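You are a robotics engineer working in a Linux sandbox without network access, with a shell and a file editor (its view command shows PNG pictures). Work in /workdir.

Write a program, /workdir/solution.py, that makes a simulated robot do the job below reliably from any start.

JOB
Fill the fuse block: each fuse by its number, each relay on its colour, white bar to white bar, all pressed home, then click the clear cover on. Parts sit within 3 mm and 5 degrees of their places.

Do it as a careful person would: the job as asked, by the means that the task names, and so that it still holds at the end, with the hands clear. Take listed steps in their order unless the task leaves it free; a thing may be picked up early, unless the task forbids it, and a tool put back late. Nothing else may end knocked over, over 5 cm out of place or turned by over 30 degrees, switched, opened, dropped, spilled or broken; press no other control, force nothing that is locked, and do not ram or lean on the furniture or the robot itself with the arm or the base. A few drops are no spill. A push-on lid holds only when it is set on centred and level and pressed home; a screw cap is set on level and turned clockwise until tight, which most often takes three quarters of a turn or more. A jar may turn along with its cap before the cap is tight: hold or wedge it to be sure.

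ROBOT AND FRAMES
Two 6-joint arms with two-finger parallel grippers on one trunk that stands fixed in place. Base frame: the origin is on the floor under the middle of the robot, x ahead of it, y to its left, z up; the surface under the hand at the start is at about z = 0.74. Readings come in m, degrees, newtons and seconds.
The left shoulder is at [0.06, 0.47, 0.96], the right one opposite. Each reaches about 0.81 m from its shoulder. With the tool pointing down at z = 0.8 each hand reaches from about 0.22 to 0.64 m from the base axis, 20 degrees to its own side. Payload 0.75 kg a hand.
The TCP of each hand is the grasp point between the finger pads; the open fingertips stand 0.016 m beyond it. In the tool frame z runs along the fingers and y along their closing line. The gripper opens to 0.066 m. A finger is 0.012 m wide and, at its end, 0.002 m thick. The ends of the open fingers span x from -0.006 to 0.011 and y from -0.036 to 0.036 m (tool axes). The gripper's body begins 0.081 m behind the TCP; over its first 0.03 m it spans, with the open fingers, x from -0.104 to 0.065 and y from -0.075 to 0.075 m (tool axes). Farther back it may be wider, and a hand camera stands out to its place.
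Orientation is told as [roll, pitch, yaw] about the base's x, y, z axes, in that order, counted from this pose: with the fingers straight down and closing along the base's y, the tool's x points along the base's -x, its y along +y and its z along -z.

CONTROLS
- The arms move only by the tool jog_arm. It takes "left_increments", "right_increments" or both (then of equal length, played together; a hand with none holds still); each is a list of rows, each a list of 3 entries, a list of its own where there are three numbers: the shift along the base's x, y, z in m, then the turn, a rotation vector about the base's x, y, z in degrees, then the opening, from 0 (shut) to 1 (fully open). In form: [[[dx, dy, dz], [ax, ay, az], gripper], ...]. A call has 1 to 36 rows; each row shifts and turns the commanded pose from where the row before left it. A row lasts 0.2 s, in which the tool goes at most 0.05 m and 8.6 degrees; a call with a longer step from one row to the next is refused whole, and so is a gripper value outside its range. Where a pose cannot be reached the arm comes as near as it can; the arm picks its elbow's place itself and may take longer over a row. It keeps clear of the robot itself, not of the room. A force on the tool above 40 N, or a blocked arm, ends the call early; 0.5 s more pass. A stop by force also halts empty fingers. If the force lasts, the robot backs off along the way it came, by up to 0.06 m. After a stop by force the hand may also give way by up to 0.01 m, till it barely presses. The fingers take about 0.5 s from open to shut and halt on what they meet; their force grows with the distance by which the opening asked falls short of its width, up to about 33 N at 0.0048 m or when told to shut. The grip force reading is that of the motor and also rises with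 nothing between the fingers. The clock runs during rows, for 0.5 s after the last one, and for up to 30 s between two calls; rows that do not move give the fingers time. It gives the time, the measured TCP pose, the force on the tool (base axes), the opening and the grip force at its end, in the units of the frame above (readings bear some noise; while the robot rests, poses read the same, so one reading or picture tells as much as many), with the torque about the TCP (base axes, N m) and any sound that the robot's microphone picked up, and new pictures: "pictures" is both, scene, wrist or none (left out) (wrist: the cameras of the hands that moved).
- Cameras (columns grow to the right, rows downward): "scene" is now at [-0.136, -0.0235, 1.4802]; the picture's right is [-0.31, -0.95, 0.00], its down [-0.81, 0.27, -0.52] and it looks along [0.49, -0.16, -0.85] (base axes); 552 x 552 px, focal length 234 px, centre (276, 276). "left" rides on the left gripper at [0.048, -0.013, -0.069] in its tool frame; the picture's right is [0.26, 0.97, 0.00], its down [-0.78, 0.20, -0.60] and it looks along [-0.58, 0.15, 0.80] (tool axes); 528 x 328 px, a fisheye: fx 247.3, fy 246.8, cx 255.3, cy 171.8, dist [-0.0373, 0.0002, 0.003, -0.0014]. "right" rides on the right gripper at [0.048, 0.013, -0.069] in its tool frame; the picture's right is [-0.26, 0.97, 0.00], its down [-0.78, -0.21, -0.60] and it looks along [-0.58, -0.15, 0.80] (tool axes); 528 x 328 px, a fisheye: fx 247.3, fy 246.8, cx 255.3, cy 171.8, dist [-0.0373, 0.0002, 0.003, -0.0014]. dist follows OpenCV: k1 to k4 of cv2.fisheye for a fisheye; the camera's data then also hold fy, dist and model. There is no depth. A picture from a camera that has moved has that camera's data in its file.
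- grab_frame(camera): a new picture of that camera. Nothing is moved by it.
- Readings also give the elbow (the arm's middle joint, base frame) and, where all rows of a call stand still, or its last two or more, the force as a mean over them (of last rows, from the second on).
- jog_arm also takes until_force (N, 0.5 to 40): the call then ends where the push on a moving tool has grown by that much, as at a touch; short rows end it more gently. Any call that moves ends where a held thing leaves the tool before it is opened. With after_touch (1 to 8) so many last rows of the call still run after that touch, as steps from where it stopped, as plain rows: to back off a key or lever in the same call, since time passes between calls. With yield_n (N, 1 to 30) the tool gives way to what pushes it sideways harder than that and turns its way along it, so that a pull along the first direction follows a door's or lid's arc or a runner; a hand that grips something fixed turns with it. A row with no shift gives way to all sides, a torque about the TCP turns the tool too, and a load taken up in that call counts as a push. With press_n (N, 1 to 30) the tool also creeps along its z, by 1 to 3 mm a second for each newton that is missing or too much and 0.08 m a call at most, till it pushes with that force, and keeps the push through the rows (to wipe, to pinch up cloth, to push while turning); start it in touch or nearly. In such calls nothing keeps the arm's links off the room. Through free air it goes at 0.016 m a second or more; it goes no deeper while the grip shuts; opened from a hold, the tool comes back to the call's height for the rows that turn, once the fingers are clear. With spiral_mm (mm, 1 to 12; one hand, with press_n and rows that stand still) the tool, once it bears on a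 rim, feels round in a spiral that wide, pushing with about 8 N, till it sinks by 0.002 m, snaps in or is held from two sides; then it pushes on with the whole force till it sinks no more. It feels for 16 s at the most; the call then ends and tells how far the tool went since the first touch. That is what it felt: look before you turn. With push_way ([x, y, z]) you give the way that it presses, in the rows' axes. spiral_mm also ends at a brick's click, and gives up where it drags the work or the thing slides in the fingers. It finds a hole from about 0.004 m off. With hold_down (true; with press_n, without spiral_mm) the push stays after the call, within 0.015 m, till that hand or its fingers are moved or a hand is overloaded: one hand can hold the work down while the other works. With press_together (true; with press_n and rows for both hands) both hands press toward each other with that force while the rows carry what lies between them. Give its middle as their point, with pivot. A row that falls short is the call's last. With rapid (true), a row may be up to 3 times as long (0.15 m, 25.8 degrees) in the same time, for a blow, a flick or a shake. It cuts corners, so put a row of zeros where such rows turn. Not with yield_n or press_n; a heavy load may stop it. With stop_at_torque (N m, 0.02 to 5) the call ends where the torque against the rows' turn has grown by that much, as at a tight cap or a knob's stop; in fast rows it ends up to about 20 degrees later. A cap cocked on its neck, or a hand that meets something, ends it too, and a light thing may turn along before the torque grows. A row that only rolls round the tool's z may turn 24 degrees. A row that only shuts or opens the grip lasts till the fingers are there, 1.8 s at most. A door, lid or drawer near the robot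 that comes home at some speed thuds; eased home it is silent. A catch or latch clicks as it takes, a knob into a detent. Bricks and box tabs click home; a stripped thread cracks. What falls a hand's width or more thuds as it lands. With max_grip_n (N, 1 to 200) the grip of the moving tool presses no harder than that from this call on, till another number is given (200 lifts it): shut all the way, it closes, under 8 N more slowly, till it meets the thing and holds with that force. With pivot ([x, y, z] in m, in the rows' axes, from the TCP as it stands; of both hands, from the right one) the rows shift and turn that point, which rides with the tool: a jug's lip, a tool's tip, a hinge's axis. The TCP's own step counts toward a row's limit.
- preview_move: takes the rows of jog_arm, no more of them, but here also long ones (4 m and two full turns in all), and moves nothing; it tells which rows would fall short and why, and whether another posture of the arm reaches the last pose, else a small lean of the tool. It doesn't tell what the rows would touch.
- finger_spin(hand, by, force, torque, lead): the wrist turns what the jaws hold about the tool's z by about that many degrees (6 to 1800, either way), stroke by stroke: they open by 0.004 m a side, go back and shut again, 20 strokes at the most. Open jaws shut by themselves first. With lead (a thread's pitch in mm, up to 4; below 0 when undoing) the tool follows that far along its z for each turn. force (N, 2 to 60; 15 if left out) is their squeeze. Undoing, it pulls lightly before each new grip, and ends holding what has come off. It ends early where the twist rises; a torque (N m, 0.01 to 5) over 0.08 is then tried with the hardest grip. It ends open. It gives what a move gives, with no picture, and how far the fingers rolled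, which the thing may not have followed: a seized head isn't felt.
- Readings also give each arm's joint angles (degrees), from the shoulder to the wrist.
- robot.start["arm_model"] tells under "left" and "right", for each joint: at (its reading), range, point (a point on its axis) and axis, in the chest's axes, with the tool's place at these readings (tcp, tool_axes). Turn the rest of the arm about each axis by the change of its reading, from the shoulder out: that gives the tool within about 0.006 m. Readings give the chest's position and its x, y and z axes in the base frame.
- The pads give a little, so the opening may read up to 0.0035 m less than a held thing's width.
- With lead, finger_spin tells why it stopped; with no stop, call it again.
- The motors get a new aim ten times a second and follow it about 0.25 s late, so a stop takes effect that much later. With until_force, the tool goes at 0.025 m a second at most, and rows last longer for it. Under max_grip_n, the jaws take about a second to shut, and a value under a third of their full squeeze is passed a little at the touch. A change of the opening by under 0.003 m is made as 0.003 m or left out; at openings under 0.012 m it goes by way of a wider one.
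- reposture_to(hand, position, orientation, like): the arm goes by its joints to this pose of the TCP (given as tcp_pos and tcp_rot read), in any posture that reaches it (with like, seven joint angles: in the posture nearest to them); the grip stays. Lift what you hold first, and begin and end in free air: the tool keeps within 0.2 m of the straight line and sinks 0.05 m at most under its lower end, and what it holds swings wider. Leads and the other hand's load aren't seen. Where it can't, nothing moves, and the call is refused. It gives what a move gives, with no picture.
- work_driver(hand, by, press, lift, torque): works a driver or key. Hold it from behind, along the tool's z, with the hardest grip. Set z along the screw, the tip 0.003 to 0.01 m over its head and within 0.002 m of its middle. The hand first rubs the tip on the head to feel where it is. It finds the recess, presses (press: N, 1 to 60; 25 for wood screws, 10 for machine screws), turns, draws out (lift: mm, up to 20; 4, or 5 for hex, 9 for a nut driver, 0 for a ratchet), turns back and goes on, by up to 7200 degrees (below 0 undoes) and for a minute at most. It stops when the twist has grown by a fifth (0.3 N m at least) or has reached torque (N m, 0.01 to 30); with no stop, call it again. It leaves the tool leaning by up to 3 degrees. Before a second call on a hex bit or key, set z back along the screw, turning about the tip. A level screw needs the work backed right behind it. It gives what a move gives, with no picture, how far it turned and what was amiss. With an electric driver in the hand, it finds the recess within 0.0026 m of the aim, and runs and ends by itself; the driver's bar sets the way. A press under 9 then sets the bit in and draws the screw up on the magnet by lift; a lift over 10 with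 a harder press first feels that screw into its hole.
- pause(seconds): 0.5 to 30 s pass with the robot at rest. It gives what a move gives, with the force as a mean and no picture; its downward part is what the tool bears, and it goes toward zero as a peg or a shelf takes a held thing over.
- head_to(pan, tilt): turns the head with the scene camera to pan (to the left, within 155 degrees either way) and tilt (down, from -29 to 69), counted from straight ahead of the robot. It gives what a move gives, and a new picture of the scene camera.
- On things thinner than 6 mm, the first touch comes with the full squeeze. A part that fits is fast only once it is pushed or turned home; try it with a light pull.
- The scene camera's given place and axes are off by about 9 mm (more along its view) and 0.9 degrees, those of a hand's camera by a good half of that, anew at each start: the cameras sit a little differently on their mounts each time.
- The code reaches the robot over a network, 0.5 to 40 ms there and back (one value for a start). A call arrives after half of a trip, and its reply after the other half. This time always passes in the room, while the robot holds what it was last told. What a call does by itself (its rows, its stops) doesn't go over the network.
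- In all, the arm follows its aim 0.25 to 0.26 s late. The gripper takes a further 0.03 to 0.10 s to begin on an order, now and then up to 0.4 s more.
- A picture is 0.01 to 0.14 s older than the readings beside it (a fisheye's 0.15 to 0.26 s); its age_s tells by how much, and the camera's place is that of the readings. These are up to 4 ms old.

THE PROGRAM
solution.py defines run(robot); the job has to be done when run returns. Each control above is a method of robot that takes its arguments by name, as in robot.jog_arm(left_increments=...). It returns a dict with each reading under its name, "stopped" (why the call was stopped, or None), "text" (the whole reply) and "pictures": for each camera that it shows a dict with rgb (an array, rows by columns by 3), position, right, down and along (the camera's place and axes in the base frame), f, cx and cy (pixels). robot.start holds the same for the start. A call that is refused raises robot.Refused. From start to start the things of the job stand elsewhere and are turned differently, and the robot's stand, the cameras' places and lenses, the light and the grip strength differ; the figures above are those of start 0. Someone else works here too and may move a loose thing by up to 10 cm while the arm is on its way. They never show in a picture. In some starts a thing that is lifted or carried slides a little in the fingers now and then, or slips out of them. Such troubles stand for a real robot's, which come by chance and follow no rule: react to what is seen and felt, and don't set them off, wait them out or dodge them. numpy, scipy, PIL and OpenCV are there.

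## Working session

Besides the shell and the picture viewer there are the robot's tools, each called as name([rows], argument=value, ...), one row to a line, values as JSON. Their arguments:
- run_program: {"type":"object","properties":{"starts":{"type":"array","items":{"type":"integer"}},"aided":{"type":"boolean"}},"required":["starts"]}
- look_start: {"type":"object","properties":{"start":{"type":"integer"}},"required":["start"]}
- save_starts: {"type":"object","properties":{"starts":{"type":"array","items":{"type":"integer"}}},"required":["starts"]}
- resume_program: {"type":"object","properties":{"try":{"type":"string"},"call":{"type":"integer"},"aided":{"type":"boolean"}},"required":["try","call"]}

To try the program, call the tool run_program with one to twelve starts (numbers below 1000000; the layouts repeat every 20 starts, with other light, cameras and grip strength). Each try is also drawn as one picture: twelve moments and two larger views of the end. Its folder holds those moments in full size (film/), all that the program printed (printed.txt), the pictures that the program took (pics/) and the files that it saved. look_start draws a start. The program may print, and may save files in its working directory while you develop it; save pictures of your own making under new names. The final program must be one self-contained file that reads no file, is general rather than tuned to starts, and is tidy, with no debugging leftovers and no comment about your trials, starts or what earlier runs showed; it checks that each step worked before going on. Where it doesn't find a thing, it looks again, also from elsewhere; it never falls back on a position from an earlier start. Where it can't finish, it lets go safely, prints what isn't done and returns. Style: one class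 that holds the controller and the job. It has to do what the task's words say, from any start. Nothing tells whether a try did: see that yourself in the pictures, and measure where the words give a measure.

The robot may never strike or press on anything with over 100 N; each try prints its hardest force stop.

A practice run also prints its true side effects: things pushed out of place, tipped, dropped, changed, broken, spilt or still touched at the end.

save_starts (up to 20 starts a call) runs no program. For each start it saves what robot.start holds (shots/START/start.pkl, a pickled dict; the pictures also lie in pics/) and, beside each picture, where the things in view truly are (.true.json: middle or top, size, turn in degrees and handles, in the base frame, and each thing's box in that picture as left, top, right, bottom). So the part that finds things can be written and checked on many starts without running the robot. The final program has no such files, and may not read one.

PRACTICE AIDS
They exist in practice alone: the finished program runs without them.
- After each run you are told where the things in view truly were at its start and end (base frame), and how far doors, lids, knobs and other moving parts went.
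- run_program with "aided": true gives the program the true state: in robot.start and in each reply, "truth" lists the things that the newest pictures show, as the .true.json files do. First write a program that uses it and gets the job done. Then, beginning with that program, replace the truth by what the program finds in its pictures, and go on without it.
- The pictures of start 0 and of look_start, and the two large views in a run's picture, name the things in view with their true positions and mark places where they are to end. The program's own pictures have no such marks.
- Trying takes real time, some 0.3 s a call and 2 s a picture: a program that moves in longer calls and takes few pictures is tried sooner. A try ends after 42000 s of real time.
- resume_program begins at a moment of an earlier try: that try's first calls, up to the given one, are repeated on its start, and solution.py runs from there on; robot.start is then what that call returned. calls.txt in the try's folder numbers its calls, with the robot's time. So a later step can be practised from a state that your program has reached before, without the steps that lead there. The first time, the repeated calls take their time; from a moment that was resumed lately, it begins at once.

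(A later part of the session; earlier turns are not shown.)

```bash
cd /workdir && cat src/3_vision.py
```

```text
# ------------------------------------------------------------------------------------------------------------ pictures

def make_view(picture, hand=None, width=None):
    eye = pose(squared_up(np.array([picture[k] for k in ('right', 'down', 'along')], float).T), picture['position'])
    rgb = np.ascontiguousarray(picture['rgb'])
    view = Record(hand=hand, rgb=rgb, eye=eye, maps={}, clear=np.ones(rgb.shape[:2], np.uint8),
                  focal=np.array([picture['f'], picture.get('fy', picture['f'])]),
                  centre=np.array([picture['cx'], picture['cy']]),
                  dist=picture['dist'] if picture.get('model') == 'fisheye' else None)
    if hand:
        view.q, view.width = joints(hand, eye @ inverse(camera_mount(hand))), width
        mask_fingers(view, camera_mount(hand))
    return view


def project(view, P):
    """The pixels of points given in the camera's frame."""
    radius = length(P[..., :2]) + 1e-12
    off_axis = np.minimum(np.arctan2(radius, P[..., 2]), 1.5)
    bent = np.tan(off_axis) if view.dist is None else off_axis * np.polyval([*view.dist[::-1], 1], off_axis ** 2)
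    return (P[..., :2] * (bent / radius)[..., None] * view.focal + view.centre).astype(np.float32)


def sight(view, points):
    return project(view, carry(inverse(view.eye), points))


def sample(image, pixels):
    flat = pixels.reshape(-1, 2).astype(np.float32)
    rows = np.concatenate([flat, np.zeros((-len(flat) % 256, 2), np.float32)]).reshape(-1, 256, 2)
    out = cv2.remap(image, rows, None, cv2.INTER_LINEAR).reshape(-1, *image.shape[2:])
    return out[:len(flat)].reshape(*pixels.shape[:-1], *image.shape[2:])


def mask_fingers(view, mount):
    """Marks as clear what lies within the lens' circle and beside the fingers."""
    view.clear[:] = 0
    cv2.circle(view.clear[2:-2], (int(view.centre[0]), int(view.centre[1])), 252, 1, -1)
    for depths in ((0, 20), (20, 40), (40, 60), (60, 85)):
        for side, points in zip((-1, 1), finger_points(view.width, depths)):
            if depths[0] >= 40:
                points = np.vstack([points, points + [.012, side * .008, 0]])
            hull = cv2.convexHull(np.round(project(view, carry(inverse(mount), points))).astype(np.int32))
            cv2.fillConvexPoly(view.clear, hull, 0)
            cv2.polylines(view.clear, [hull], True, 0, 7)


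def colour_cell(rgb):
    top = rgb.max(-1) + 12
    first, second = (((rgb[..., k] - rgb[..., k + 1]) / top * 63 + 64).astype(np.int32) for k in (0, 1))
    return (np.log(top / 12) * 5).astype(np.int32) * 128 ** 2 + first * 128 + second


def colour_density(rgb):
    """How a paint spreads over the colour cells under shade, gloss and grain."""
    shade, gloss = np.meshgrid(np.arange(-1.7, .55, .02), np.arange(0, 1, .02))
    weight = (np.exp(-(shade / .4) ** 2) + .25 * np.exp(-(shade / 1.3) ** 2)) * (np.exp(-gloss / .22) + .02)
    lit = np.maximum(np.add(rgb, 4) * np.exp(shade[..., None] * [.88, 1, 1.1]) - 4, 0)
    white = (gloss * np.exp(np.minimum(shade, 0)))[..., None] * [200, 196, 186]
    cells = colour_cell(np.minimum((lit ** 2.2 + white ** 2.2) ** (1 / 2.2), 255))
    layers = np.bincount(cells.ravel(), weight.ravel() / weight.sum(), 16 * 128 ** 2).astype(np.float32)
    return np.array([cv2.GaussianBlur(layer, (0, 0), blur) + .2 * cv2.GaussianBlur(layer, (0, 0), 2.5 * blur)
                     for layer, blur in zip(layers.reshape(16, 128, 128), 1.2 + 9 * np.exp(-np.arange(.5, 16) / 5))])


def colour_tables():
    paints = {name: np.mean([colour_density(c) for c in tones], 0) for name, tones in PAINT.items()}
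    paints['brown'] *= .6
    ground = sum(colour_density(c) * GROUND.count(c) for c in set(GROUND)) / len(GROUND)
    rest = ground + .1 * sum(paints.values()) + 3e-6
    return {name: (255 * d / (.9 * d + rest)).astype(np.uint8).ravel() for name, d in paints.items()}


COLOUR_TABLES = colour_tables()


def likeness(view, colour, pixels):
    """How likely the pixels are to show this paint, from 0 to 1."""
    if not view.maps:
        cells = colour_cell(cv2.GaussianBlur(view.rgb.astype(np.float32), (0, 0), .7))
        view.maps = {name: table[cells] for name, table in COLOUR_TABLES.items()}
    return sample(view.maps[colour], pixels) / np.float32(255)


def slopes(view, lines, span):
    """The change of colour over a span of samples along each line, against the line's brightness."""
    rgb = sample(view.rgb, lines).astype(np.float32)
    return length(rgb[..., span:, :] - rgb[..., :-span, :]) / (rgb.max((-1, -2))[..., None] + 25)


def across(view, R, p, edges, offsets, screens=()):
    """Lines of pixels across the edges of a body at several poses (R, p), running outward.

    With them go the number of faces that show at each edge, whether the line is in sight, and how far a small twist
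    of the body moves the edge along its line.
    """
    ray = edges.at - (view.eye[:3, 3] - p)[:, None] @ R
    faces = ((ray * edges.first).sum(-1) < 0).astype(int) + ((ray * edges.second).sum(-1) < 0)
    out = unit(np.cross(edges.along, ray))
    out *= np.where((out * (edges.first + edges.second)).sum(-1, keepdims=True) < 0, -1, 1)
    pixel, back = length(ray)[..., None] / view.focal[0], R.transpose(0, 2, 1)
    points = edges.at @ back + p[:, None]
    middle = sight(view, points)
    lines = middle[:, :, None] + (sight(view, points + out * pixel @ back) - middle)[:, :, None] * offsets[:, None]
    seen = sample(view.clear, lines) * ~hidden(points, view.eye[:3, 3], screens)[..., None]
    return Record(pixels=lines, faces=faces, seen=seen, ray=ray,
                  moves=np.concatenate([out, np.cross(edges.at, out)], -1) / pixel)


def peak_of(strength, offsets, reach):
    """The height and the place of the highest peak on each line, near ones preferred."""
    best = (strength * (1 - .4 * (offsets / reach) ** 2)).argmax(-1)[..., None]
    top = np.take_along_axis(strength, best, -1)
    near = np.maximum(strength - .45 * top, 0) * (np.abs(offsets - offsets[best]) < 2.1)
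    return top[..., 0], (near * offsets).sum(-1) / (near.sum(-1) + 1e-9)


def trace(view, T, edges, reach, screens, by_hue):
    """Finds edges of known colours near their places: their moves and offsets, and how many were in sight."""
    offsets = np.arange(-reach - 1.5, reach + 1.51, .5)
    lines = across(view, T[None, :3, :3], T[None, :3, 3], edges, offsets, screens)
    use = ((lines.faces[0] == 1) | (edges.first == edges.second).all(1)) & (lines.seen[0, :, len(offsets) // 2] > 0)
    if not use.any():
        return np.zeros((0, 6)), np.zeros(0), 0
    pixels, seen, step = lines.pixels[0, use], lines.seen[0, use], edges.step[use]
    aside = unit(pixels[:, -1:] - pixels[:, :1])[..., ::-1] * [1, -1]
    level = np.log(sum(sample(view.rgb, pixels + k * aside) / 3 for k in (-1, 0, 1)) + 15)
    change = level[:, :-4] - level[:, 4:]
    if by_hue:
        change -= change.mean(-1, keepdims=True)
    agreed = (change * unit(step)[:, None]).sum(-1)
    strength = (agreed - .7 * length(change - agreed[..., None] * unit(step)[:, None])) * seen[:, :-4] * seen[:, 4:]
    top, offset = peak_of(strength, offsets[2:-2], reach)
    found = (top > .16 * length(step)) & (np.abs(offset) < reach)
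    return lines.moves[0, use][found], offset[found], use.sum()


def flatten(view, frame, half, cell):
    """The picture as it falls on a square in the plane of a frame, indexed by x and y, and where it is clear."""
    steps = np.arange(-round(half / cell), round(half / cell) + 1) * cell
    points = carry(frame, lattice(steps, steps, [0])[:, :, 0])
    pixels = sight(view, points)
    smooth = cv2.GaussianBlur(view.rgb.astype(np.float32), (0, 0), .8)
    clear = sample(view.clear, pixels) * ~hidden(points, view.eye[:3, 3], [BASE_PLATE])
    return sample(smooth, pixels), clear.astype(np.float32)


def stencil(half, cell, rectangles, ground=0.):
    """A square picture, indexed by x and y, of rectangles (x, y, width, height in millimetres, value)."""
    count = 2 * round(half / cell) + 1
    fine = (np.arange(4 * count) + .5 - 2 * count) / 4 * cell / MM
    image = np.full((4 * count, 4 * count, *np.shape(ground)), ground, np.float32)
    for x, y, width, height, value in rectangles:
        image[np.ix_(np.abs(fine - x) < width / 2, np.abs(fine - y) < height / 2)] = value
    return cv2.resize(image, (count, count), interpolation=cv2.INTER_AREA)


def scan(layers, template, cell, yaws):
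    """The planar pose at which a template matches best; layers gives the picture to match for each yaw."""
    best, middle = (-np.inf, None), len(template) // 2
    for yaw in yaws:
        turned = cv2.warpAffine(template, cv2.getRotationMatrix2D((middle, middle), yaw, 1), template.shape[:2])
        match = sum(cv2.filter2D(np.ascontiguousarray(layer), -1, np.ascontiguousarray(kernel),
                                 borderType=cv2.BORDER_CONSTANT)
                    for layer, kernel in zip(np.atleast_3d(layers(yaw)).transpose(2, 0, 1),
                                             np.atleast_3d(turned).transpose(2, 0, 1)))
        if match.max() > best[0]:
            at = np.array(np.unravel_index(match.argmax(), match.shape)) - len(match) // 2
            best = match.max(), pose(spin(Z * yaw * DEG), [*at * cell, 0])
    return best[1]


def scan_board(views, guess, yaws):
    cell, total, count = 4 * MM, 0, .5
    for view in views:
        rgb, clear = flatten(view, guess, .56, cell)
        total = total + clear * np.clip((.45 - np.log((rgb[..., 0] + 6) / (rgb[..., 2] + 6))) / .4, -1, 1)
        count = count + clear
    racks = [(*rack.pose[:2, 3] / MM, *rack.half[:2] * 2 / MM, -1.5) for rack in RACKS]
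    template = stencil(.4, cell, [(0, 0, 740, 250, -1), (0, 0, 688, 198, 1), (110, 0, 440, 150, .4), *racks])
    return guess @ scan(lambda yaw: total / count, template, cell, yaws)


def scan_block(views, guess, half):
    """Finds the block by the pattern on its top and by the strip of labels on its foot."""
    def contrast(rgb):
        top = np.log(rgb.max(-1) + 15)
        layers = np.dstack([top, top - np.log(rgb.min(-1) + 15)])
        return np.clip(cv2.GaussianBlur(layers, (0, 0), .6) - cv2.GaussianBlur(layers, (0, 0), 3), -.25, .25)

    cell, some_colour, layers = 2 * MM, (160, 110, 70), []
    for level in (0, LABEL_LEVEL * MM):
        flat = [flatten(view, guess @ shift(level * Z), half, cell) for view in views]
        count = sum(clear for _, clear in flat)[..., None] + 1
        layers.append(sum(contrast(rgb) * clear[..., None] for rgb, clear in flat) / count)
    top = [(*row[:4], row[5]) for row in block_pattern([some_colour] * len(SOCKETS))]
    foot = [(0, LABELS[0][1], 180, 18, BAR_WHITE)] + [(*label, some_colour) for label in LABELS]
    template = np.dstack([contrast(stencil(.12, cell, pattern, BLOCK_GREY)) for pattern in (top, foot)])
    layers = np.dstack(layers)
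    return guess @ scan(lambda yaw: layers, template, cell, range(0, 360, 3))


def scan_cover(views, guess, half):
    cell, total, count = 2 * MM, 0, 1
    for view in views:
        rgb, clear = flatten(view, guess, half, cell)
        dx, dy = (cv2.Sobel(np.log(rgb + 15), cv2.CV_32F, *order) for order in ((0, 1), (1, 0)))
        grain = ((dx + 1j * dy) ** 2).sum(-1)
        clear = cv2.erode(clear, np.ones((3, 3)))
        total, count = total + clear * grain / (np.abs(grain) + .15), count + clear
    template = stencil(.11, cell, [(x, 0, 4, 85, 1) for x in (-93.5, 93.5)]
                       + [(0, y, 180, 4, -1) for y in (-45.5, 45.5)] + [(0, 0, 60, 30, -.25)])
    layers = total / count
    return guess @ scan(lambda yaw: (layers * np.exp(-2j * yaw * DEG)).real.astype(np.float32), template, cell,
                        range(0, 180, 2))


def read_colours(views, block):
    """The colour that each socket asks for, by the marks round it."""
    def tint(rgb):
        return unit(unit(rgb - np.mean(rgb, -1, keepdims=True)) * .15 + (rgb - np.mean(rgb, -1, keepdims=True))
                    / np.max(rgb, -1, keepdims=True) + .12)

    colours = []
    for kind, x, y in SOCKETS:
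        points = carry(block, [np.array([a, b + t * h, 0]) * MM for a, b, _, h, _ in socket_marks(kind, x, y)
                               for t in (-.3, -.1, .1, .3)])
        seen = np.vstack([sample(v.rgb, sight(v, points))[sample(v.clear, sight(v, points)) > 0] for v in views]) + 1.
        if len(seen) < 8:
            raise RuntimeError('the colours on the block cannot be read')
        seen = seen[seen.max(1) >= np.median(seen.max(1))]
        colours.append(max(MARKS[kind], key=lambda c: np.median(tint(seen) @ tint(np.array(MARKS[kind][c], float)))))
    return colours
```

```bash
cd /workdir && cat src/4_parts.py
```

```text
# ------------------------------------------------------------------------------------------------------ fitting bodies

def stiffness(ups, sideways, upward, tilt, yaw):
    """How firmly bodies keep to their poses, from the upward way in each one's frame and spreads in mm and degrees."""
    up, out = ups[:, :, None] * ups[:, None], np.zeros((len(ups), 6, 6))
    out[:, :3, :3] = (np.eye(3) - up) / (sideways * MM) ** 2 + up / (upward * MM) ** 2
    out[:, 3:, 3:] = (np.eye(3) - up) / (tilt * DEG) ** 2 + up / (yaw * DEG) ** 2
    return out


def fit(views, R, p, firm, reaches, measure):
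    """Moves each pose (R, p) till its edges lie where measure finds them in the views; gives poses and scores."""
    total = np.zeros((len(R), 6, 1))
    for reach in reaches:
        H, b, score, count = firm.copy(), -firm @ total, 0, 5
        for view in views:
            moves, offset, weight, merit, seen = measure(view, R, p, reach)
            weighed = (moves * weight[..., None]).transpose(0, 2, 1)
            H, b = H + weighed @ moves, b + weighed @ offset[..., None]
            near = (.18 / length(p - view.eye[:3, 3])) ** 2
            score, count = score + near * merit.sum(1), count + near * seen.sum(1)
        step = np.linalg.solve(H, b)
        total += step
        R, p = R @ Rotation.from_rotvec(step[:, 3:, 0]).as_matrix(), p + (R @ step[:, :3])[..., 0]
    return R, p, score / count


def by_outline(part, screens):
    """A measure for fit: where the part's paint ends."""
    def measure(view, R, p, reach):
        lines = across(view, R, p, SHAPE[part.kind].outline, np.linspace(-.9, .9, 8) * reach, screens)
        paint, seen = likeness(view, part.colour, lines.pixels), (lines.faces == 1) * lines.seen.min(-1)
        if part.kind == 'relay':
            paint = np.maximum(paint, .6 * likeness(view, 'grey', lines.pixels) * (np.arange(8) < 5))
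        filled = np.maximum.accumulate(paint[..., ::-1], -1).mean(-1) + np.minimum.accumulate(paint, -1).mean(-1)
        weight = np.clip(paint[..., :3].max(-1) - paint[..., 5:].min(-1), 0, 1) + .025 * reach
        merit = paint[..., :3].mean(-1) - paint[..., 5:].mean(-1)
        return lines.moves, 1.25 * (filled - 1) * reach, seen * weight / 2, seen * merit, seen
    return measure


def by_edges(edges, colour, screens):
    """A measure for fit: where the picture changes most, favouring places that have the paint on their inner side."""
    def measure(view, R, p, reach):
        offsets = np.arange(-reach - 1.5, reach + 1.51, .5)
        lines = across(view, R, p, edges, offsets, screens)
        strength, seen = slopes(view, lines.pixels, 4), (lines.faces > 0) * lines.seen.min(-1)
        if colour:
            paint = likeness(view, colour, lines.pixels)
            inner, outer = paint[..., :-4], paint[..., 4:]
            strength *= .35 + .65 * np.where(lines.faces[..., None] == 1, np.clip(inner - outer + .4, 0, 1),
                                             np.maximum(inner, outer))
        top, offset = peak_of(strength, offsets[2:-2], reach + .5)
        weight = seen * np.minimum(top / .14, 1) / (1 + (offset / (.55 * reach)) ** 2) ** 2
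        return lines.moves, offset, weight, weight, seen
    return measure


def pin_score(views, part, R, p, screens):
    """How well edges, and for a relay brass, show where the pins would be."""
    shape, score, count = SHAPE[part.kind], 0, 0
    for view in views:
        lines = across(view, R, p, shape.pin_edges, np.linspace(-2, 2, 9), screens)
        seen = lines.seen[..., 4] * ~behind(shape.pin_edges.at, shape.pin_edges.at - lines.ray, shape.half + 1.5 * MM)
        near = (.18 / length(p - view.eye[:3, 3])) ** 2
        merit = np.minimum(slopes(view, lines.pixels, 3).max(-1) / .2, 1) - .5
        if part.kind == 'relay':
            merit += .7 * (likeness(view, 'brass', lines.pixels[:, :, :4]).max(-1) - .35)
        score, count = score + near * (seen * merit).mean(1), count + near
    return score / count


def bar_score(views, R, p, screens=()):
    """How much paler a relay's top is where its white bar would be than beside it."""
    strips, score, count = lattice(np.linspace(-9, 9, 7), [-10, -4.7, 11], [12.5])[:, :, 0] * MM, 0, 1
    for view in views:
        ray, points = view.eye[:3, 3] - p, strips @ R.transpose(0, 2, 1)[:, None] + p[:, None, None]
        pixels, facing = sight(view, points), np.clip(((unit(ray) * R[:, :, 2]).sum(1) - .35) * 4, 0, 1)
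        seen = (sample(view.clear, pixels) * ~hidden(points, view.eye[:3, 3], screens)).mean((1, 2))
        pale, weight = np.log(sample(view.rgb, pixels).min(-1) + 10.), (.18 / length(ray)) ** 2 * facing * seen ** 4
        step = np.percentile(pale[..., 0], 25, axis=1) - np.median(pale[..., 1:], 1).max(1)
        score, count = score + weight * (np.clip(step / .25, -.3, 1) - .25), count + weight
    return score / count


def bar_evidence(views, T):
    """For each quarter turn of a relay's pose, how well its white bar shows where it then belongs."""
    ways = T @ QUARTER_TURNS
    return sum(bar_score([view], ways[:, :3, :3], ways[:, :3, 3]) for view in views)


def spill(views, part, T):
    """How much the views agree that the paint goes on beside a part, as it does on a larger thing."""
    sides = np.array([side for side in (X, -X, Y, -Y, Z, -Z) if abs(T[2, :3] @ side) < .6])
    points = carry(T, sides * (SHAPE[part.kind].half + 8 * MM))
    paint = [np.where(sample(v.clear, sight(v, points)), likeness(v, part.colour, sight(v, points)), 1) for v in views]
    return np.min(paint, 0).max()


def best_views(views, point, most):
    """The nearest views that show a point well, from directions that differ."""
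    around = point + CORNERS * 15 * MM
    gain = np.array([(sample(v.clear, sight(v, around)) * ~hidden(around, v.eye[:3, 3], [BASE_PLATE])).mean() ** 3
                     / length(point - v.eye[:3, 3]) ** 2 for v in views])
    ways, chosen = unit(np.array([v.eye[:3, 3] - point for v in views])), []
    while len(chosen) < most and gain.max() > 3:
        k = gain.argmax()
        chosen.append(views[k])
        gain *= 1 - .6 * np.clip(ways @ ways[k], 0, 1) ** 20
        gain[k] = 0
    return chosen


def painted_spots(views, grid, colours):
    """For each colour, the points of a grid at which the views agree on a small patch of it, best first."""
    totals, count = {colour: 0 for colour in colours}, .2
    for view in views:
        pixels = sight(view, grid)
        weight = sample(view.clear, pixels) * ~hidden(grid, view.eye[:3, 3], [BASE_PLATE])
        weight = weight / (length(grid - view.eye[:3, 3]) / .2) ** 3
        count = count + weight
        for colour in colours:
            totals[colour] = totals[colour] + weight * likeness(view, colour, pixels)
    spots = {}
    for colour, total in totals.items():
        fill = (total / count) ** 2
        score = ndimage.gaussian_filter(fill, (1.2, 1.2, 0)) - ndimage.uniform_filter(fill, (15, 15, 1))
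        best = score.max(2)
        peaks = np.argwhere((best == ndimage.maximum_filter(best, 7)) & (best > .06))
        spots[colour] = [grid[i, j, score[i, j].argmax()] for i, j in sorted(peaks, key=lambda ij: -best[tuple(ij)])]
    return spots


def sharpen(views, part, R, p, firm, screens):
    """Fits nearly right poses of a part to its edges; gives them with their scores."""
    R, p, sharp = fit(views, R, p, firm, (3, 2.5, 2, 1.5, 1.5), by_edges(SHAPE[part.kind].edges, part.colour, screens))
    return R, p, .6 * sharp + .6 * fit(views, R, p, firm, (3.5,), by_outline(part, screens))[2]


def refit(views, part, T, axis, spreads, screens):
    """A part's pose near T and its score; the spreads are those of stiffness, with an axis in place of upward."""
    R = np.array([spin(axis * turn * spreads[3] * DEG) @ T[:3, :3] for turn in (0, 0, -2, 2)])
    p, firm, ray = np.tile(T[:3, 3], (4, 1)), stiffness(axis @ R, *spreads), (T[:3, 3] - views[0].eye[:3, 3]) @ R
    flat = firm + stiffness(unit(ray), 100, .2, .5, 100)
    reach = 3 * spreads[0] * MM * views[0].focal[0] / length(ray[0]) + 3
    R[1:], p[1:], _ = fit(views, R[1:], p[1:], flat[1:], np.geomspace(reach, 4, 5), by_outline(part, screens))
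    R, p, score = sharpen(views, part, R, p, firm, screens)
    k = np.argmax(score + [.09, .04, 0, 0])
    return pose(R[k], p[k]), score[k]


def fit_part(views, part, point, board, solids):
    """The likeliest pose of a part near a point, with its score and its lead over other ways to point its pins."""
    shape, relay, floor = SHAPE[part.kind], part.kind == 'relay', moved(board, [TABLE, BOARD])
    near = [b for b in solids if gap(point, [b]) < .06] + [BASE_PLATE]
    outline = by_outline(part, near)

    def sharpened(R, p, firm, bonus):
        R, p, score = sharpen(views, part, R, p, firm, near)
        return R, p, score + bonus

    found = []
    for x, y in RACK_PLACES[part.kind]:
        T = board @ shift([x * MM, y * MM, .0135 + shape.half[2]])
        if length(T[:3, 3] - point) < .02:
            found.append(sharpened(T[None, :3, :3], T[None, :3, 3], stiffness(Z[None], .5, .2, .2, 1), .1))
    level = [(0, 0)] if relay else [(0, 0), (0, 90), (90, 0)]
    leaning = [(45, 0), (0, 45)] if relay else [(0, 45), (0, -45), (45, 90), (-45, 90)]
    for tilts, spread, bonus in ((level, .3, .04), (level + leaning, 40, 0)):
        R = np.array([spin(Z * yaw * DEG) @ spin(X * a * DEG) @ spin(Y * b * DEG) for a, b in tilts
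                      for yaw in (range(0, 90, 18 if bonus else 30) if relay else range(0, 180, 30))])
        R, p, score = fit(views, R, np.tile(point, (len(R), 1)), stiffness(R[:, 2], 20, 10, spread, 60), (12, 10, 8, 6, 5),
                          outline)
        R, p = (a[np.argsort(-score)[:3]] for a in (R, p))
        if relay:
            R = (R[:, None] @ [np.eye(3), spin(X * 90 * DEG), spin(Y * 90 * DEG)]).reshape(-1, 3, 3)
            p = p.repeat(3, 0)
        firm = stiffness(R[:, 2], 10, 10, spread, 30)
        found.append(sharpened(*fit(views, R, p, firm, (5, 4, 3), outline)[:2], firm, bonus))
    R, p, score = map(np.concatenate, zip(*found))
    turns = [spin(Z * a * DEG) @ spin(X * b * DEG) for b in (0, 180) for a in range(0, 360, 90 if relay else 360)]
    R, p, score = (R[:, None] @ turns).reshape(-1, 3, 3), p.repeat(len(turns), 0), score.repeat(len(turns))
    body, pins = (e.at @ R.transpose(0, 2, 1) + p[:, None] for e in (shape.edges, shape.pin_edges))
    rest = np.minimum(gap(body, floor + near).min(1), gap(pins, floor).min(1))
    score = score - np.clip(30 * np.abs(rest) - .06, 0, .3) - .3 * (R[:, 2, 2] < -.8) * (gap(body, floor).min(1) > .008)
    score = score + .7 * pin_score(views, part, R, p, near) + (.35 * bar_score(views, R, p, near) if relay else 0)
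    k = score.argmax()
    settle = rest[k] if np.abs(R[k, 2]).max() > np.cos(2 * DEG) and abs(rest[k]) < 3 * MM else 0
    T = pose(R[k], p[k] - settle * Z)
    lead = score[k] - score[R[:, :, 2] @ R[k, :, 2] < .7].max()
    return T, score[k] - (.4 * spill(views, part, T) if T[2, 2] < .99 else 0), lead


# -------------------------------------------------------------------------------------------------------------- grasps

MOST_LEAN = 36 * DEG  # of the tool from upright, so that the gripper's body stays off the table


def grasp_list(kind):
    """Ways to take a part: the tool's pose in the part's frame, slanted about the closing line and rolled across it.

    A grasp from the top serves the right hand to insert the part; one from the side serves the left to hand it over.
    A fuse that lies hemmed in can also be pinched between its top and the end of a pin.
    """
    shape, out = SHAPE[kind], []
    lines = [(s * axis, -Z, np.zeros(3), 0) for axis in (X, Y) for s in (-1, 1)]
    if kind == 'fuse':
        lines += [(s * Z, X, np.array([0, y * MM, -shape.pin_length / 2]), 3) for s in (-1, 1) for _, y, _ in shape.pins]
    for closing, straight, middle, cost in lines:
        size = np.ptp(shape.points @ closing)
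        for slant, roll, deep in lattice(range(-175, 181, 5), (0, -15, 15), (3, 0, -3, -6)).reshape(-1, 3):
            approach = spin(closing * slant * DEG) @ straight
            bite, skew = shape.half @ np.abs(approach) + deep * MM, size / 2 * abs(roll) * DEG
            if cost and (deep < 3 or abs(approach[0]) < .9) or bite - skew < 7 * MM or approach[2] == -1 and deep > 0:
                continue
            tool = gripping(approach, closing, middle + approach * deep * MM)
            serves = 'right' if approach[2] == -1 else 'left' if tool[2, 0] > .9999 and size > .02 else None
            out.append(Record(tool=pose(spin(tool[:3, 0] * roll * DEG)) @ tool, size=size, serves=serves, roll=roll,
                              bite=bite + skew, cost=cost + abs(roll) / 5 + max(0, 13 - (bite - skew) / MM) / 2))
    return out


GRASPS = {kind: grasp_list(kind) for kind in SHAPE}
DIRECT_GRASPS = {(kind, hand): [g for g in GRASPS[kind] if g.serves == hand] for kind in SHAPE for hand in SIDE}


def between_pads(hold, points):
    """A thing's pose in the tool frame once the pads have squared and centred it."""
    axis = hold[:3, np.abs(hold[1, :3]).argmax()]
    axis = axis * np.sign(axis[1])
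    T = pose(spin(unit(np.cross(axis, Y)) * angle(axis, Y)) @ hold[:3, :3], hold[:3, 3])
    return shift(-Y * (carry(T, points)[:, 1].min() + carry(T, points)[:, 1].max()) / 2) @ T


def topples(kind, hold, anyhow=False):
    """For a part in the hand: each turn about its z that makes x a face to lie on, and how far it falls to lie so."""
    for turn in QUARTER_TURNS[::1 if kind == 'relay' else 2]:
        fall = max(0, angle((hold @ turn)[:3, 0], Z) - MOST_LEAN)
        if fall < (90 if anyhow else 27 if kind == 'relay' else 58) * DEG:
            yield turn, fall
```

```bash
cd /workdir && cat src/5_control.py
```

```text
# ------------------------------------------------------------------------------------------------------------- the job

SAFE_LEVEL = .835  # nothing on or near the board reaches this high
HOVER = .05  # how far before a grasp the hand stops to look
PARKED = {'left': pose(spin(Z * -30 * DEG) @ DOWN, (.29, .36, .97)),
          'right': pose(spin(Z * 15 * DEG) @ DOWN, (.31, -.40, .97))}
# A part is handed over with its top turned up and toward the right arm, and its x toward the left hand's fingertips.
ACROSS = unit(np.array([.12, 1, 0]))
MEETING = pose(np.c_[-unit(Z + ACROSS), np.cross(ACROSS, Z), unit(Z - ACROSS)], (.33, 0, .87))
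FROM_THE_TOP = gripping(-Z, -X, np.zeros(3))
MOST_STEPS, MOST_SETBACKS = 150, 8
ARM_SPREAD = np.r_[np.array([1, 1.5, 1.5, 2, 2.5, 2.5]) * DEG, [4 * MM] * 3, [.6 * DEG] * 3]
VIEW_SPREAD = np.diag(np.r_[[.35 * MM] * 3, [.12 * DEG] * 3] ** 2)

# Looks as (x, y on the board in mm, side of the camera round the board's z, slant, distance), in degrees and mm.
SURVEY = {'right': [(0, 0, -90, 20, 230), (-20, 10, -10, 35, 190), (0, 10, 70, 20, 210), (170, 0, -130, 25, 240),
                    (-160, -20, -90, 25, 210), (-150, 90, -30, 35, 210), (-130, 110, 50, 25, 210)],
          'left': [(-170, 0, -90, 20, 230), (-200, 80, -150, 35, 210), (-270, -30, 150, 25, 210),
                   (-290, 60, -90, 25, 220), (-340, 70, 170, 35, 210), (-390, -30, -60, 15, 220),
                   (-400, 70, -100, 30, 220), (-390, 10, 70, 30, 210)]}
BLOCK_LOOKS = [(0, 0, -90, 25, 200), (-30, 0, 0, 40, 180), (0, 10, 80, 30, 200), (30, 0, -160, 35, 180)]
COVER_LOOKS = [(0, 0, side, 25, 250) for side in (-90, -170, 10, 80)]
WIDE_SURVEY = {'right': [(x, y, side, 25, 240) for x in (-200, -70, 70, 220) for y, side in ((-60, 0), (170, -80))],
               'left': [(x, y, side, 25, 240) for x in (-560, -470, -340, -220) for y, side in ((-50, 180), (150, -90))]}


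class FuseBlockJob:
    """Drives the two arms and does the job. A step that fails raises RuntimeError with the reason."""

    def __init__(self, robot):
        self.robot, self.reply = robot, robot.start
        self.aim = {hand: self.told(hand) for hand in SIDE}
        self.grip = {hand: 1. for hand in SIDE}
        self.bias = {hand: np.zeros(6) for hand in SIDE}  # learnt part of the gap between the joints' aims and angles
        self.offset = {hand: np.zeros(6) for hand in SIDE}  # true joint angles less their readings
        self.mount = {hand: camera_mount(hand) for hand in SIDE}
        self.place = {'board': None, 'block': None}
        self.doubt = np.diag(np.r_[ARM_SPREAD, ARM_SPREAD, np.ones(12)] ** 2)  # of offsets, mounts and places
        self.edges = {'board': BOARD_EDGES, 'block': block_edges([None] * len(SOCKETS))}
        self.parts = []
        self.held = {hand: None for hand in SIDE}
        self.surveyed = self.covered = False
        self.setbacks = 0

    # ------------------------------------------------------------------------------------------------------- the arms

    def told(self, hand):
        turn = Rotation.from_euler('xyz', self.reply[hand + '_tcp_rot'], degrees=True).as_matrix()
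        return pose(turn @ DOWN, self.reply[hand + '_tcp_pos'])

    def solve(self, hand, T):
        """The joint angles for a pose, or for the nearest one toward the shoulder."""
        inward = unit((shoulder(hand) - T[:3, 3] + .2 * T[:3, 2]))
        for back in np.arange(0, .05, .001):
            q = joints(hand, shift(inward * back) @ T, 0 if back else -.005)
            if q is not None:
                return q
        raise RuntimeError(f'the {hand} arm does not reach there')

    def angles(self, hand):
        return self.solve(hand, self.told(hand))

    def tool(self, hand):
        return forward(hand, self.angles(hand) + self.offset[hand])

    def width(self, hand):
        return self.reply[hand + '_grip_width']

    def reposture(self, hand, T):
        """Goes to a pose in free air, which also makes the arm's aim known."""
        turn = Rotation.from_matrix(T[:3, :3] @ DOWN).as_euler('xyz', degrees=True)
        self.reply = self.robot.reposture_to(hand=hand, position=T[:3, 3].tolist(), orientation=turn.tolist())
        self.aim[hand] = self.told(hand) if self.reply['stopped'] else T

    def send(self, hand, aims, still=0, pictures='none'):
        """Plays the rows that lead through some aims; gives the reason of a stop, or None."""
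        rows = []
        for T in aims:
            step, turn = T[:3, 3] - self.aim[hand][:3, 3], rotvec(T[:3, :3] @ self.aim[hand][:3, :3].T) / DEG
            count = int(max(length(step) / .049, length(turn) / 8.5)) + 1
            rows += [[(step / count).tolist(), (turn / count).tolist(), self.grip[hand]]] * count
            self.aim[hand] = T
        rows += [[[0, 0, 0], [0, 0, 0], self.grip[hand]]] * still
        for k in range(0, len(rows), 36):
            self.reply = self.robot.jog_arm(**{hand + '_increments': rows[k:k + 36]}, pictures=pictures)
            if self.reply['stopped']:
                self.aim[hand] = self.told(hand)
                return self.reply['stopped']
        return None

    def lead(self, hand, q, way):
        """The aim that brings the joints to q against gravity and their friction, when they move this way."""
        T, screws = chain(hand, q)
        lever = (screws[:3] + np.cross(screws[3:].T, T[:3, 3] - .1 * T[:3, 2]).T)[2]
        sag = np.array([.05, 2.55 * lever[1], 1.85 * lever[2], 0, .05, 0])
        friction = np.array([.27, 1.6 * abs(lever[1]), .45, .15, .13, .22])
        return forward(hand, q + self.bias[hand] + (sag + friction * np.clip(way, -1, 1)) * DEG)

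    def learn(self, hand, goal, moved_joints):
        self.bias[hand] += .4 * moved_joints * np.clip(goal - self.angles(hand), -.6 * DEG, .6 * DEG)

    def through(self, hand, poses):
        """Sends the tool through true poses; gives the reason of a stop, or None."""
        path = [self.angles(hand)] + [self.solve(hand, T) - self.offset[hand] for T in poses]
        ways = [(q - path[max(k - 5, 0)]) / (.1 * DEG) for k, q in enumerate(path)]
        stop = self.send(hand, [self.lead(hand, q, way) for q, way in zip(path[1:], ways[1:])])
        self.learn(hand, path[-1], (np.abs(ways[-1]) > 1) & (not stop))
        return stop

    def glide(self, hand, T, step=.01):
        """Moves the tool along a straight line."""
        start = self.tool(hand)
        way, turn = T[:3, 3] - start[:3, 3], rotvec(T[:3, :3] @ start[:3, :3].T)
        count = int(max(length(way) / step, length(turn) / (6 * DEG))) + 1
        self.through(hand, [pose(spin(turn * t) @ start[:3, :3], start[:3, 3] + way * t)
                            for t in np.arange(1, count + 1) / count])

    def feed(self, hand, T, way):
        """Moves the tool to a pose in short steps along a way, till something stops it; gives how much is left."""
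        def left():
            return (T[:3, 3] - self.tool(hand)[:3, 3]) @ way

        for back in np.linspace(left(), 0, int(abs(left()) / (4.5 * MM)) + 2)[1:]:
            for _ in range(2):
                self.glide(hand, shift(-back * way) @ T)
                if left() < back + (3 if back else 1.5) * MM:
                    break
            else:
                break
        return left()

    def bulk(self, hand):
        """Points on the hand and on what it holds, in the tool frame."""
        held, points = self.held[hand], hand_points(OPEN * self.grip[hand])
        return np.vstack([points, carry(held.hold, held.points)]) if held else points

    def lift_to_safety(self, hand, T):
        """The pose above T at which the hand and what it holds clear everything."""
        return shift(Z * max(0, SAFE_LEVEL - carry(T, self.bulk(hand))[:, 2].min())) @ T

    def travel(self, hand, T):
        """Moves the tool up, over everything and down to a pose."""
        start, end = self.lift_to_safety(hand, self.tool(hand)), self.lift_to_safety(hand, T)
        first, last = self.solve(hand, start), self.solve(hand, end)
        count = int(max(np.abs(last - first).max() / (7.5 * DEG), length(end[:3, 3] - start[:3, 3]) / .035)) + 1
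        path = [start]
        for t in np.arange(1, count + 1) / count:
            over = forward(hand, first + (last - first) * t)
            over[2, 3] = start[2, 3] + (end[2, 3] - start[2, 3]) * t
            path.append(self.lift_to_safety(hand, over))
        if end[2, 3] > T[2, 3] + .005:
            path += [end] + [shift(Z * (end[2, 3] - T[2, 3]) * t) @ T for t in (.6, .25, 0)]
        stop = self.through(hand, path + [T])
        if stop or length(self.tool(hand)[:3, 3] - T[:3, 3]) > .025:
            raise RuntimeError(f'the {hand} arm did not get through: {stop}')

    def settle(self, hand, T, within):
        """Works the joints through their friction till the tool stands at a pose."""
        goal = self.solve(hand, T) - self.offset[hand]
        for _ in range(5):
            off = untwist(inverse(T) @ self.tool(hand))
            if length(off[:3] * [1, 1, .5]) < within and length(off[3:]) < DEG:
                return
            wrong = goal - self.angles(hand)
            moving = np.abs(wrong) > np.array([.07, .07, .07, .2, .15, .3]) * DEG
            aim = np.where(moving, self.solve(hand, self.lead(hand, goal, np.sign(wrong))),
                           self.solve(hand, self.aim[hand]))
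            stop = self.send(hand, [forward(hand, aim)])
            if stop:
                raise RuntimeError(f'the {hand} arm was stopped: {stop}')
            self.learn(hand, goal, moving)

    def fingers(self, hand, width):
        self.grip[hand] = min(1., width / OPEN)
        self.send(hand, [], still=1)

    def park(self, hand):
        if length(self.tool(hand)[:3, 3] - PARKED[hand][:3, 3]) > .04:
            self.travel(hand, PARKED[hand])

    # --------------------------------------------------------------------------------------------------------- seeing

    def look(self, hand):
        """A view from a hand's camera, taken at rest."""
        for _ in range(4):
            before = self.told(hand)
            self.send(hand, [], still=1, pictures='wrist')
            change = untwist(inverse(before) @ self.told(hand))
            if length(change[:3]) < 1.5 * MM and length(change[3:]) < .5 * DEG:
                break
        view = make_view(self.reply['pictures'][hand], hand, self.width(hand))
        view.q = self.angles(hand) if view.q is None else view.q
        self.update_eye(view)
        return view

    def update_eye(self, view):
        view.eye = forward(view.hand, view.q + self.offset[view.hand]) @ self.mount[view.hand]
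        mask_fingers(view, self.mount[view.hand])

    def floor(self):
        return moved(self.place['board'], [TABLE, BOARD])

    def solids(self, without=None):
        """The boxes of all that stands on the table."""
        boxes = moved(self.place['board'], RACKS)
        if self.place['block'] is not None:
            boxes += moved(self.place['block'], BLOCK)
        for part in self.parts:
            if part is not without and part.seated:
                boxes += moved(self.socket(part), SHAPE[part.kind].boxes[:1])
            elif part is not without and part.pose is not None:
                boxes += moved(part.pose, SHAPE[part.kind].boxes)
        return boxes

    def socket(self, part):
        _, x, y = SOCKETS[part.number]
        return self.place['block'] @ shift([x * MM, y * MM, SHAPE[part.kind].half[2] + .2 * MM])

    def viewpoint(self, hand, target, side, slant, distance):
        """The tool pose that shows a target above the fingertips from one side; None if the arm cannot go there."""
        R = spin(Z * (side - 180) * DEG) @ spin(Y * (28 - slant) * DEG) @ DOWN
        lens = self.mount[hand][:3, 3]
        T = pose(R, target - R @ (lens + unit(TIP - lens) * distance))
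        points = carry(T, self.bulk(hand))
        free = points[:, 2].min() > .795 and gap(points, self.solids() + [BASE_PLATE]).min() > .018 \
            and gap(points, moved(self.place['board'], [BEYOND])).min() > 0
        return T if free and joints(hand, T, 6 * DEG) is not None else None

    def sweep(self, looks, about=np.zeros(3)):
        """Takes each of the looks, or the nearest that the arm can take, at places counted from a point on the board.

        After each setback they are taken from a somewhat different side.
        """
        views, board = [], self.place['board']
        yaw = np.arctan2(board[1, 0], board[0, 0]) / DEG + (0, 20, -20)[self.setbacks % 3]
        changes = sorted(((turn, lean, back) for turn in range(-75, 76, 15) for lean in (-10, 0, 10, 20, 30)
                          for back in (0, 30, 60)), key=lambda c: abs(c[0]) / 15 + abs(c[1]) / 7 + c[2] / 25)
        for hand, rows in looks.items():
            self.park(OTHER[hand])
            self.grip[hand] = 0. if self.held[hand] else 1.
            for x, y, side, slant, distance in rows:
                target = carry(board, about + [x * MM, y * MM, .01])
                poses = (self.viewpoint(hand, target, yaw + side + turn, slant + lean, (distance + back) * MM)
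                         for turn, lean, back in changes)
                T = next((T for T in poses if T is not None), None)
                if T is not None:
                    self.travel(hand, T)
                    views.append(self.look(hand))
        return views

    def loosen(self, name, sideways, upward, yaw):
        """Allows that the board or the block has moved by so many millimetres and degrees."""
        k = 24 + 6 * list(self.place).index(name)
        self.doubt[k:k + 6, k:k + 6] += np.diag(np.r_[np.array([sideways, sideways, upward]) * MM, 0, 0, yaw * DEG] ** 2)

    def guess(self, name, T, sideways, yaw):
        """Starts the place of the board or the block anew."""
        k = 24 + 6 * list(self.place).index(name)
        self.place[name], self.doubt[k:k + 6], self.doubt[:, k:k + 6] = T, 0, 0
        self.doubt[k + 3, k + 3] = self.doubt[k + 4, k + 4] = (.05 * DEG) ** 2
        self.loosen(name, sideways, .2, yaw)

    def calibrate(self, views, names, reaches, keep=True):
        """Fits the arms' offsets, the cameras' mounts and the things' places to the edges in some views.

        Gives for each thing the share of its edges in sight that were found.
        """
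        prior, total = np.linalg.inv(self.doubt), np.zeros(36)
        screens = [BASE_PLATE] + self.solids()[len(RACKS):]
        for reach in reaches:
            H, b, tally = prior.copy(), -prior @ total, {name: np.array([0, 30]) for name in names}
            for view, name in ((view, name) for view in views for name in names):
                back = inverse(self.place[name])
                if name == 'block' and length(carry(back, view.eye[:3, 3])) > .3:
                    continue
                holding = self.held[view.hand]
                boxes = moved(view.eye @ inverse(self.mount[view.hand]) @ holding.hold, holding.boxes) if holding else []
                moves, offset, count = trace(view, self.place[name], self.edges[name], reach, screens + boxes,
                                             name == 'board')
                tally[name] += (np.abs(offset) < 1.2).sum(), count
                if len(offset) < 15:
                    continue
                weight = 1 / (1 + (offset / (.35 * reach)) ** 2) ** 2 / (.5 * reach) ** 2
                firm, from_camera = moves.T @ (moves * weight[:, None]), adjoint(back @ view.eye)
                soft = np.linalg.inv(np.eye(6) + firm @ from_camera @ VIEW_SPREAD @ from_camera.T)
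                A, k, j = np.zeros((6, 36)), 12 * list(SIDE).index(view.hand), 24 + 6 * list(self.place).index(name)
                A[:, k:k + 6] = -adjoint(back) @ chain(view.hand, view.q + self.offset[view.hand])[1]
                A[:, k + 6:k + 12], A[:, j:j + 6] = -from_camera, np.eye(6)
                H, b = H + A.T @ soft @ firm @ A, b + A.T @ soft @ moves.T @ (weight * offset)
            step = np.linalg.solve(H, b)
            total += step
            for hand, change in zip(SIDE, step[:24].reshape(2, 12)):
                self.offset[hand], self.mount[hand] = self.offset[hand] + change[:6], self.mount[hand] @ twist(change[6:])
            for name, change in zip(self.place, step[24:].reshape(2, 6)):
                if self.place[name] is not None:
                    self.place[name] = self.place[name] @ twist(change)
            for view in views:
                self.update_eye(view)
        if keep:
            self.doubt = np.linalg.inv(H)
        return {name: found / count for name, (found, count) in tally.items()}

    def survey(self):
        """Finds the board, the block and the parts, and calibrates the arms on the way."""
        for hand in SIDE:
            self.park(hand)
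        scene = make_view(self.robot.head_to(pan=-15, tilt=55)['pictures']['scene'])
        before = inverse(self.place['board']) @ self.place['block'] if self.parts else None
        self.place['board'] = scan_board([scene], pose(spin(Z * -90 * DEG), (.35, -.15, BOARD_LEVEL)), range(-30, 31, 2))
        views = self.sweep(SURVEY)
        self.guess('board', scan_board(views, self.place['board'], range(-4, 5)), 20, 3)
        if self.calibrate(views, ['board'], (26, 22, 18, 14, 10, 7, 5, 4, 3), keep=False)['board'] < .3:
            raise RuntimeError('the work board is not found')
        above = self.place['board'] @ shift(Z * BLOCK_HEIGHT)
        near = [view for view in views if view.hand == 'right' and length(view.eye[:3, 3] - above[:3, 3]) < .35]
        for T in ([] if before is None else [self.place['board'] @ before]) + [None]:
            self.guess('block', scan_block(near, above, .26) if T is None else T, 3, 2)
            if self.calibrate(views, ['board', 'block'], (5, 4, 3), keep=False)['block'] > .45:
                break
        if not self.parts:
            colours = read_colours(near, self.place['block'])
            self.edges['block'] = block_edges([MARKS[kind][colour] for (kind, _, _), colour in zip(SOCKETS, colours)])
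            self.parts = [Record(number=k, kind=SOCKETS[k][0], colour=colour, name=f'{colour} {SOCKETS[k][0]}',
                                 pose=None, lead=0, seated=False, checked=False, decoys=[], failed=[])
                          for k, colour in enumerate(colours)]
        if self.calibrate(views, ['board', 'block'], (3, 2, 2))['block'] < .25:
            raise RuntimeError('the fuse block is not found')
        loose = [part for part in self.parts[::-1]
                 if not part.seated and not any(held and held.part is part for held in self.held.values())]
        self.find_parts(views, loose)
        missing = [part for part in loose if part.pose is None]
        if missing:
            self.find_parts(views + self.sweep(WIDE_SURVEY), missing)
        self.surveyed = True

    def find_parts(self, views, missing, around=None):
        """Looks in some views for parts: all over the bench, or round one point."""
        levels = [-5, 4, 14, 24, 33, 44]
        grid = lattice(np.arange(-620, 340, 4), np.arange(-125, 250, 4), levels) * MM
        if around is not None:
            grid = lattice(*[np.arange(-132, 133, 4)] * 2, levels) * MM
            grid += carry(inverse(self.place['board']), around) * [1, 1, 0]
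        spots = painted_spots(views, carry(self.place['board'], grid), {part.colour for part in missing})
        for part in missing:
            part.pose = None
        for part in missing:
            solids, best, tried = self.solids(part), .55, 0
            for point in sorted(spots[part.colour], key=lambda p: around is not None and length(p - around) > .02):
                chosen = best_views(views, point, 6)
                if len(chosen) < 2 or gap(point, solids[len(RACKS):]) < 1 * MM:
                    continue
                T, score, lead = fit_part(chosen, part, point, self.place['board'], solids)
                score -= .3 * any(length(T[:3, 3] - p) < .015 for p in part.decoys)
                if score > best and gap(T[:3, 3], solids) > 2 * MM:
                    best, part.pose, part.lead = score, T, lead
                tried += 1
                if tried == 8 or best > .8:
                    break
```

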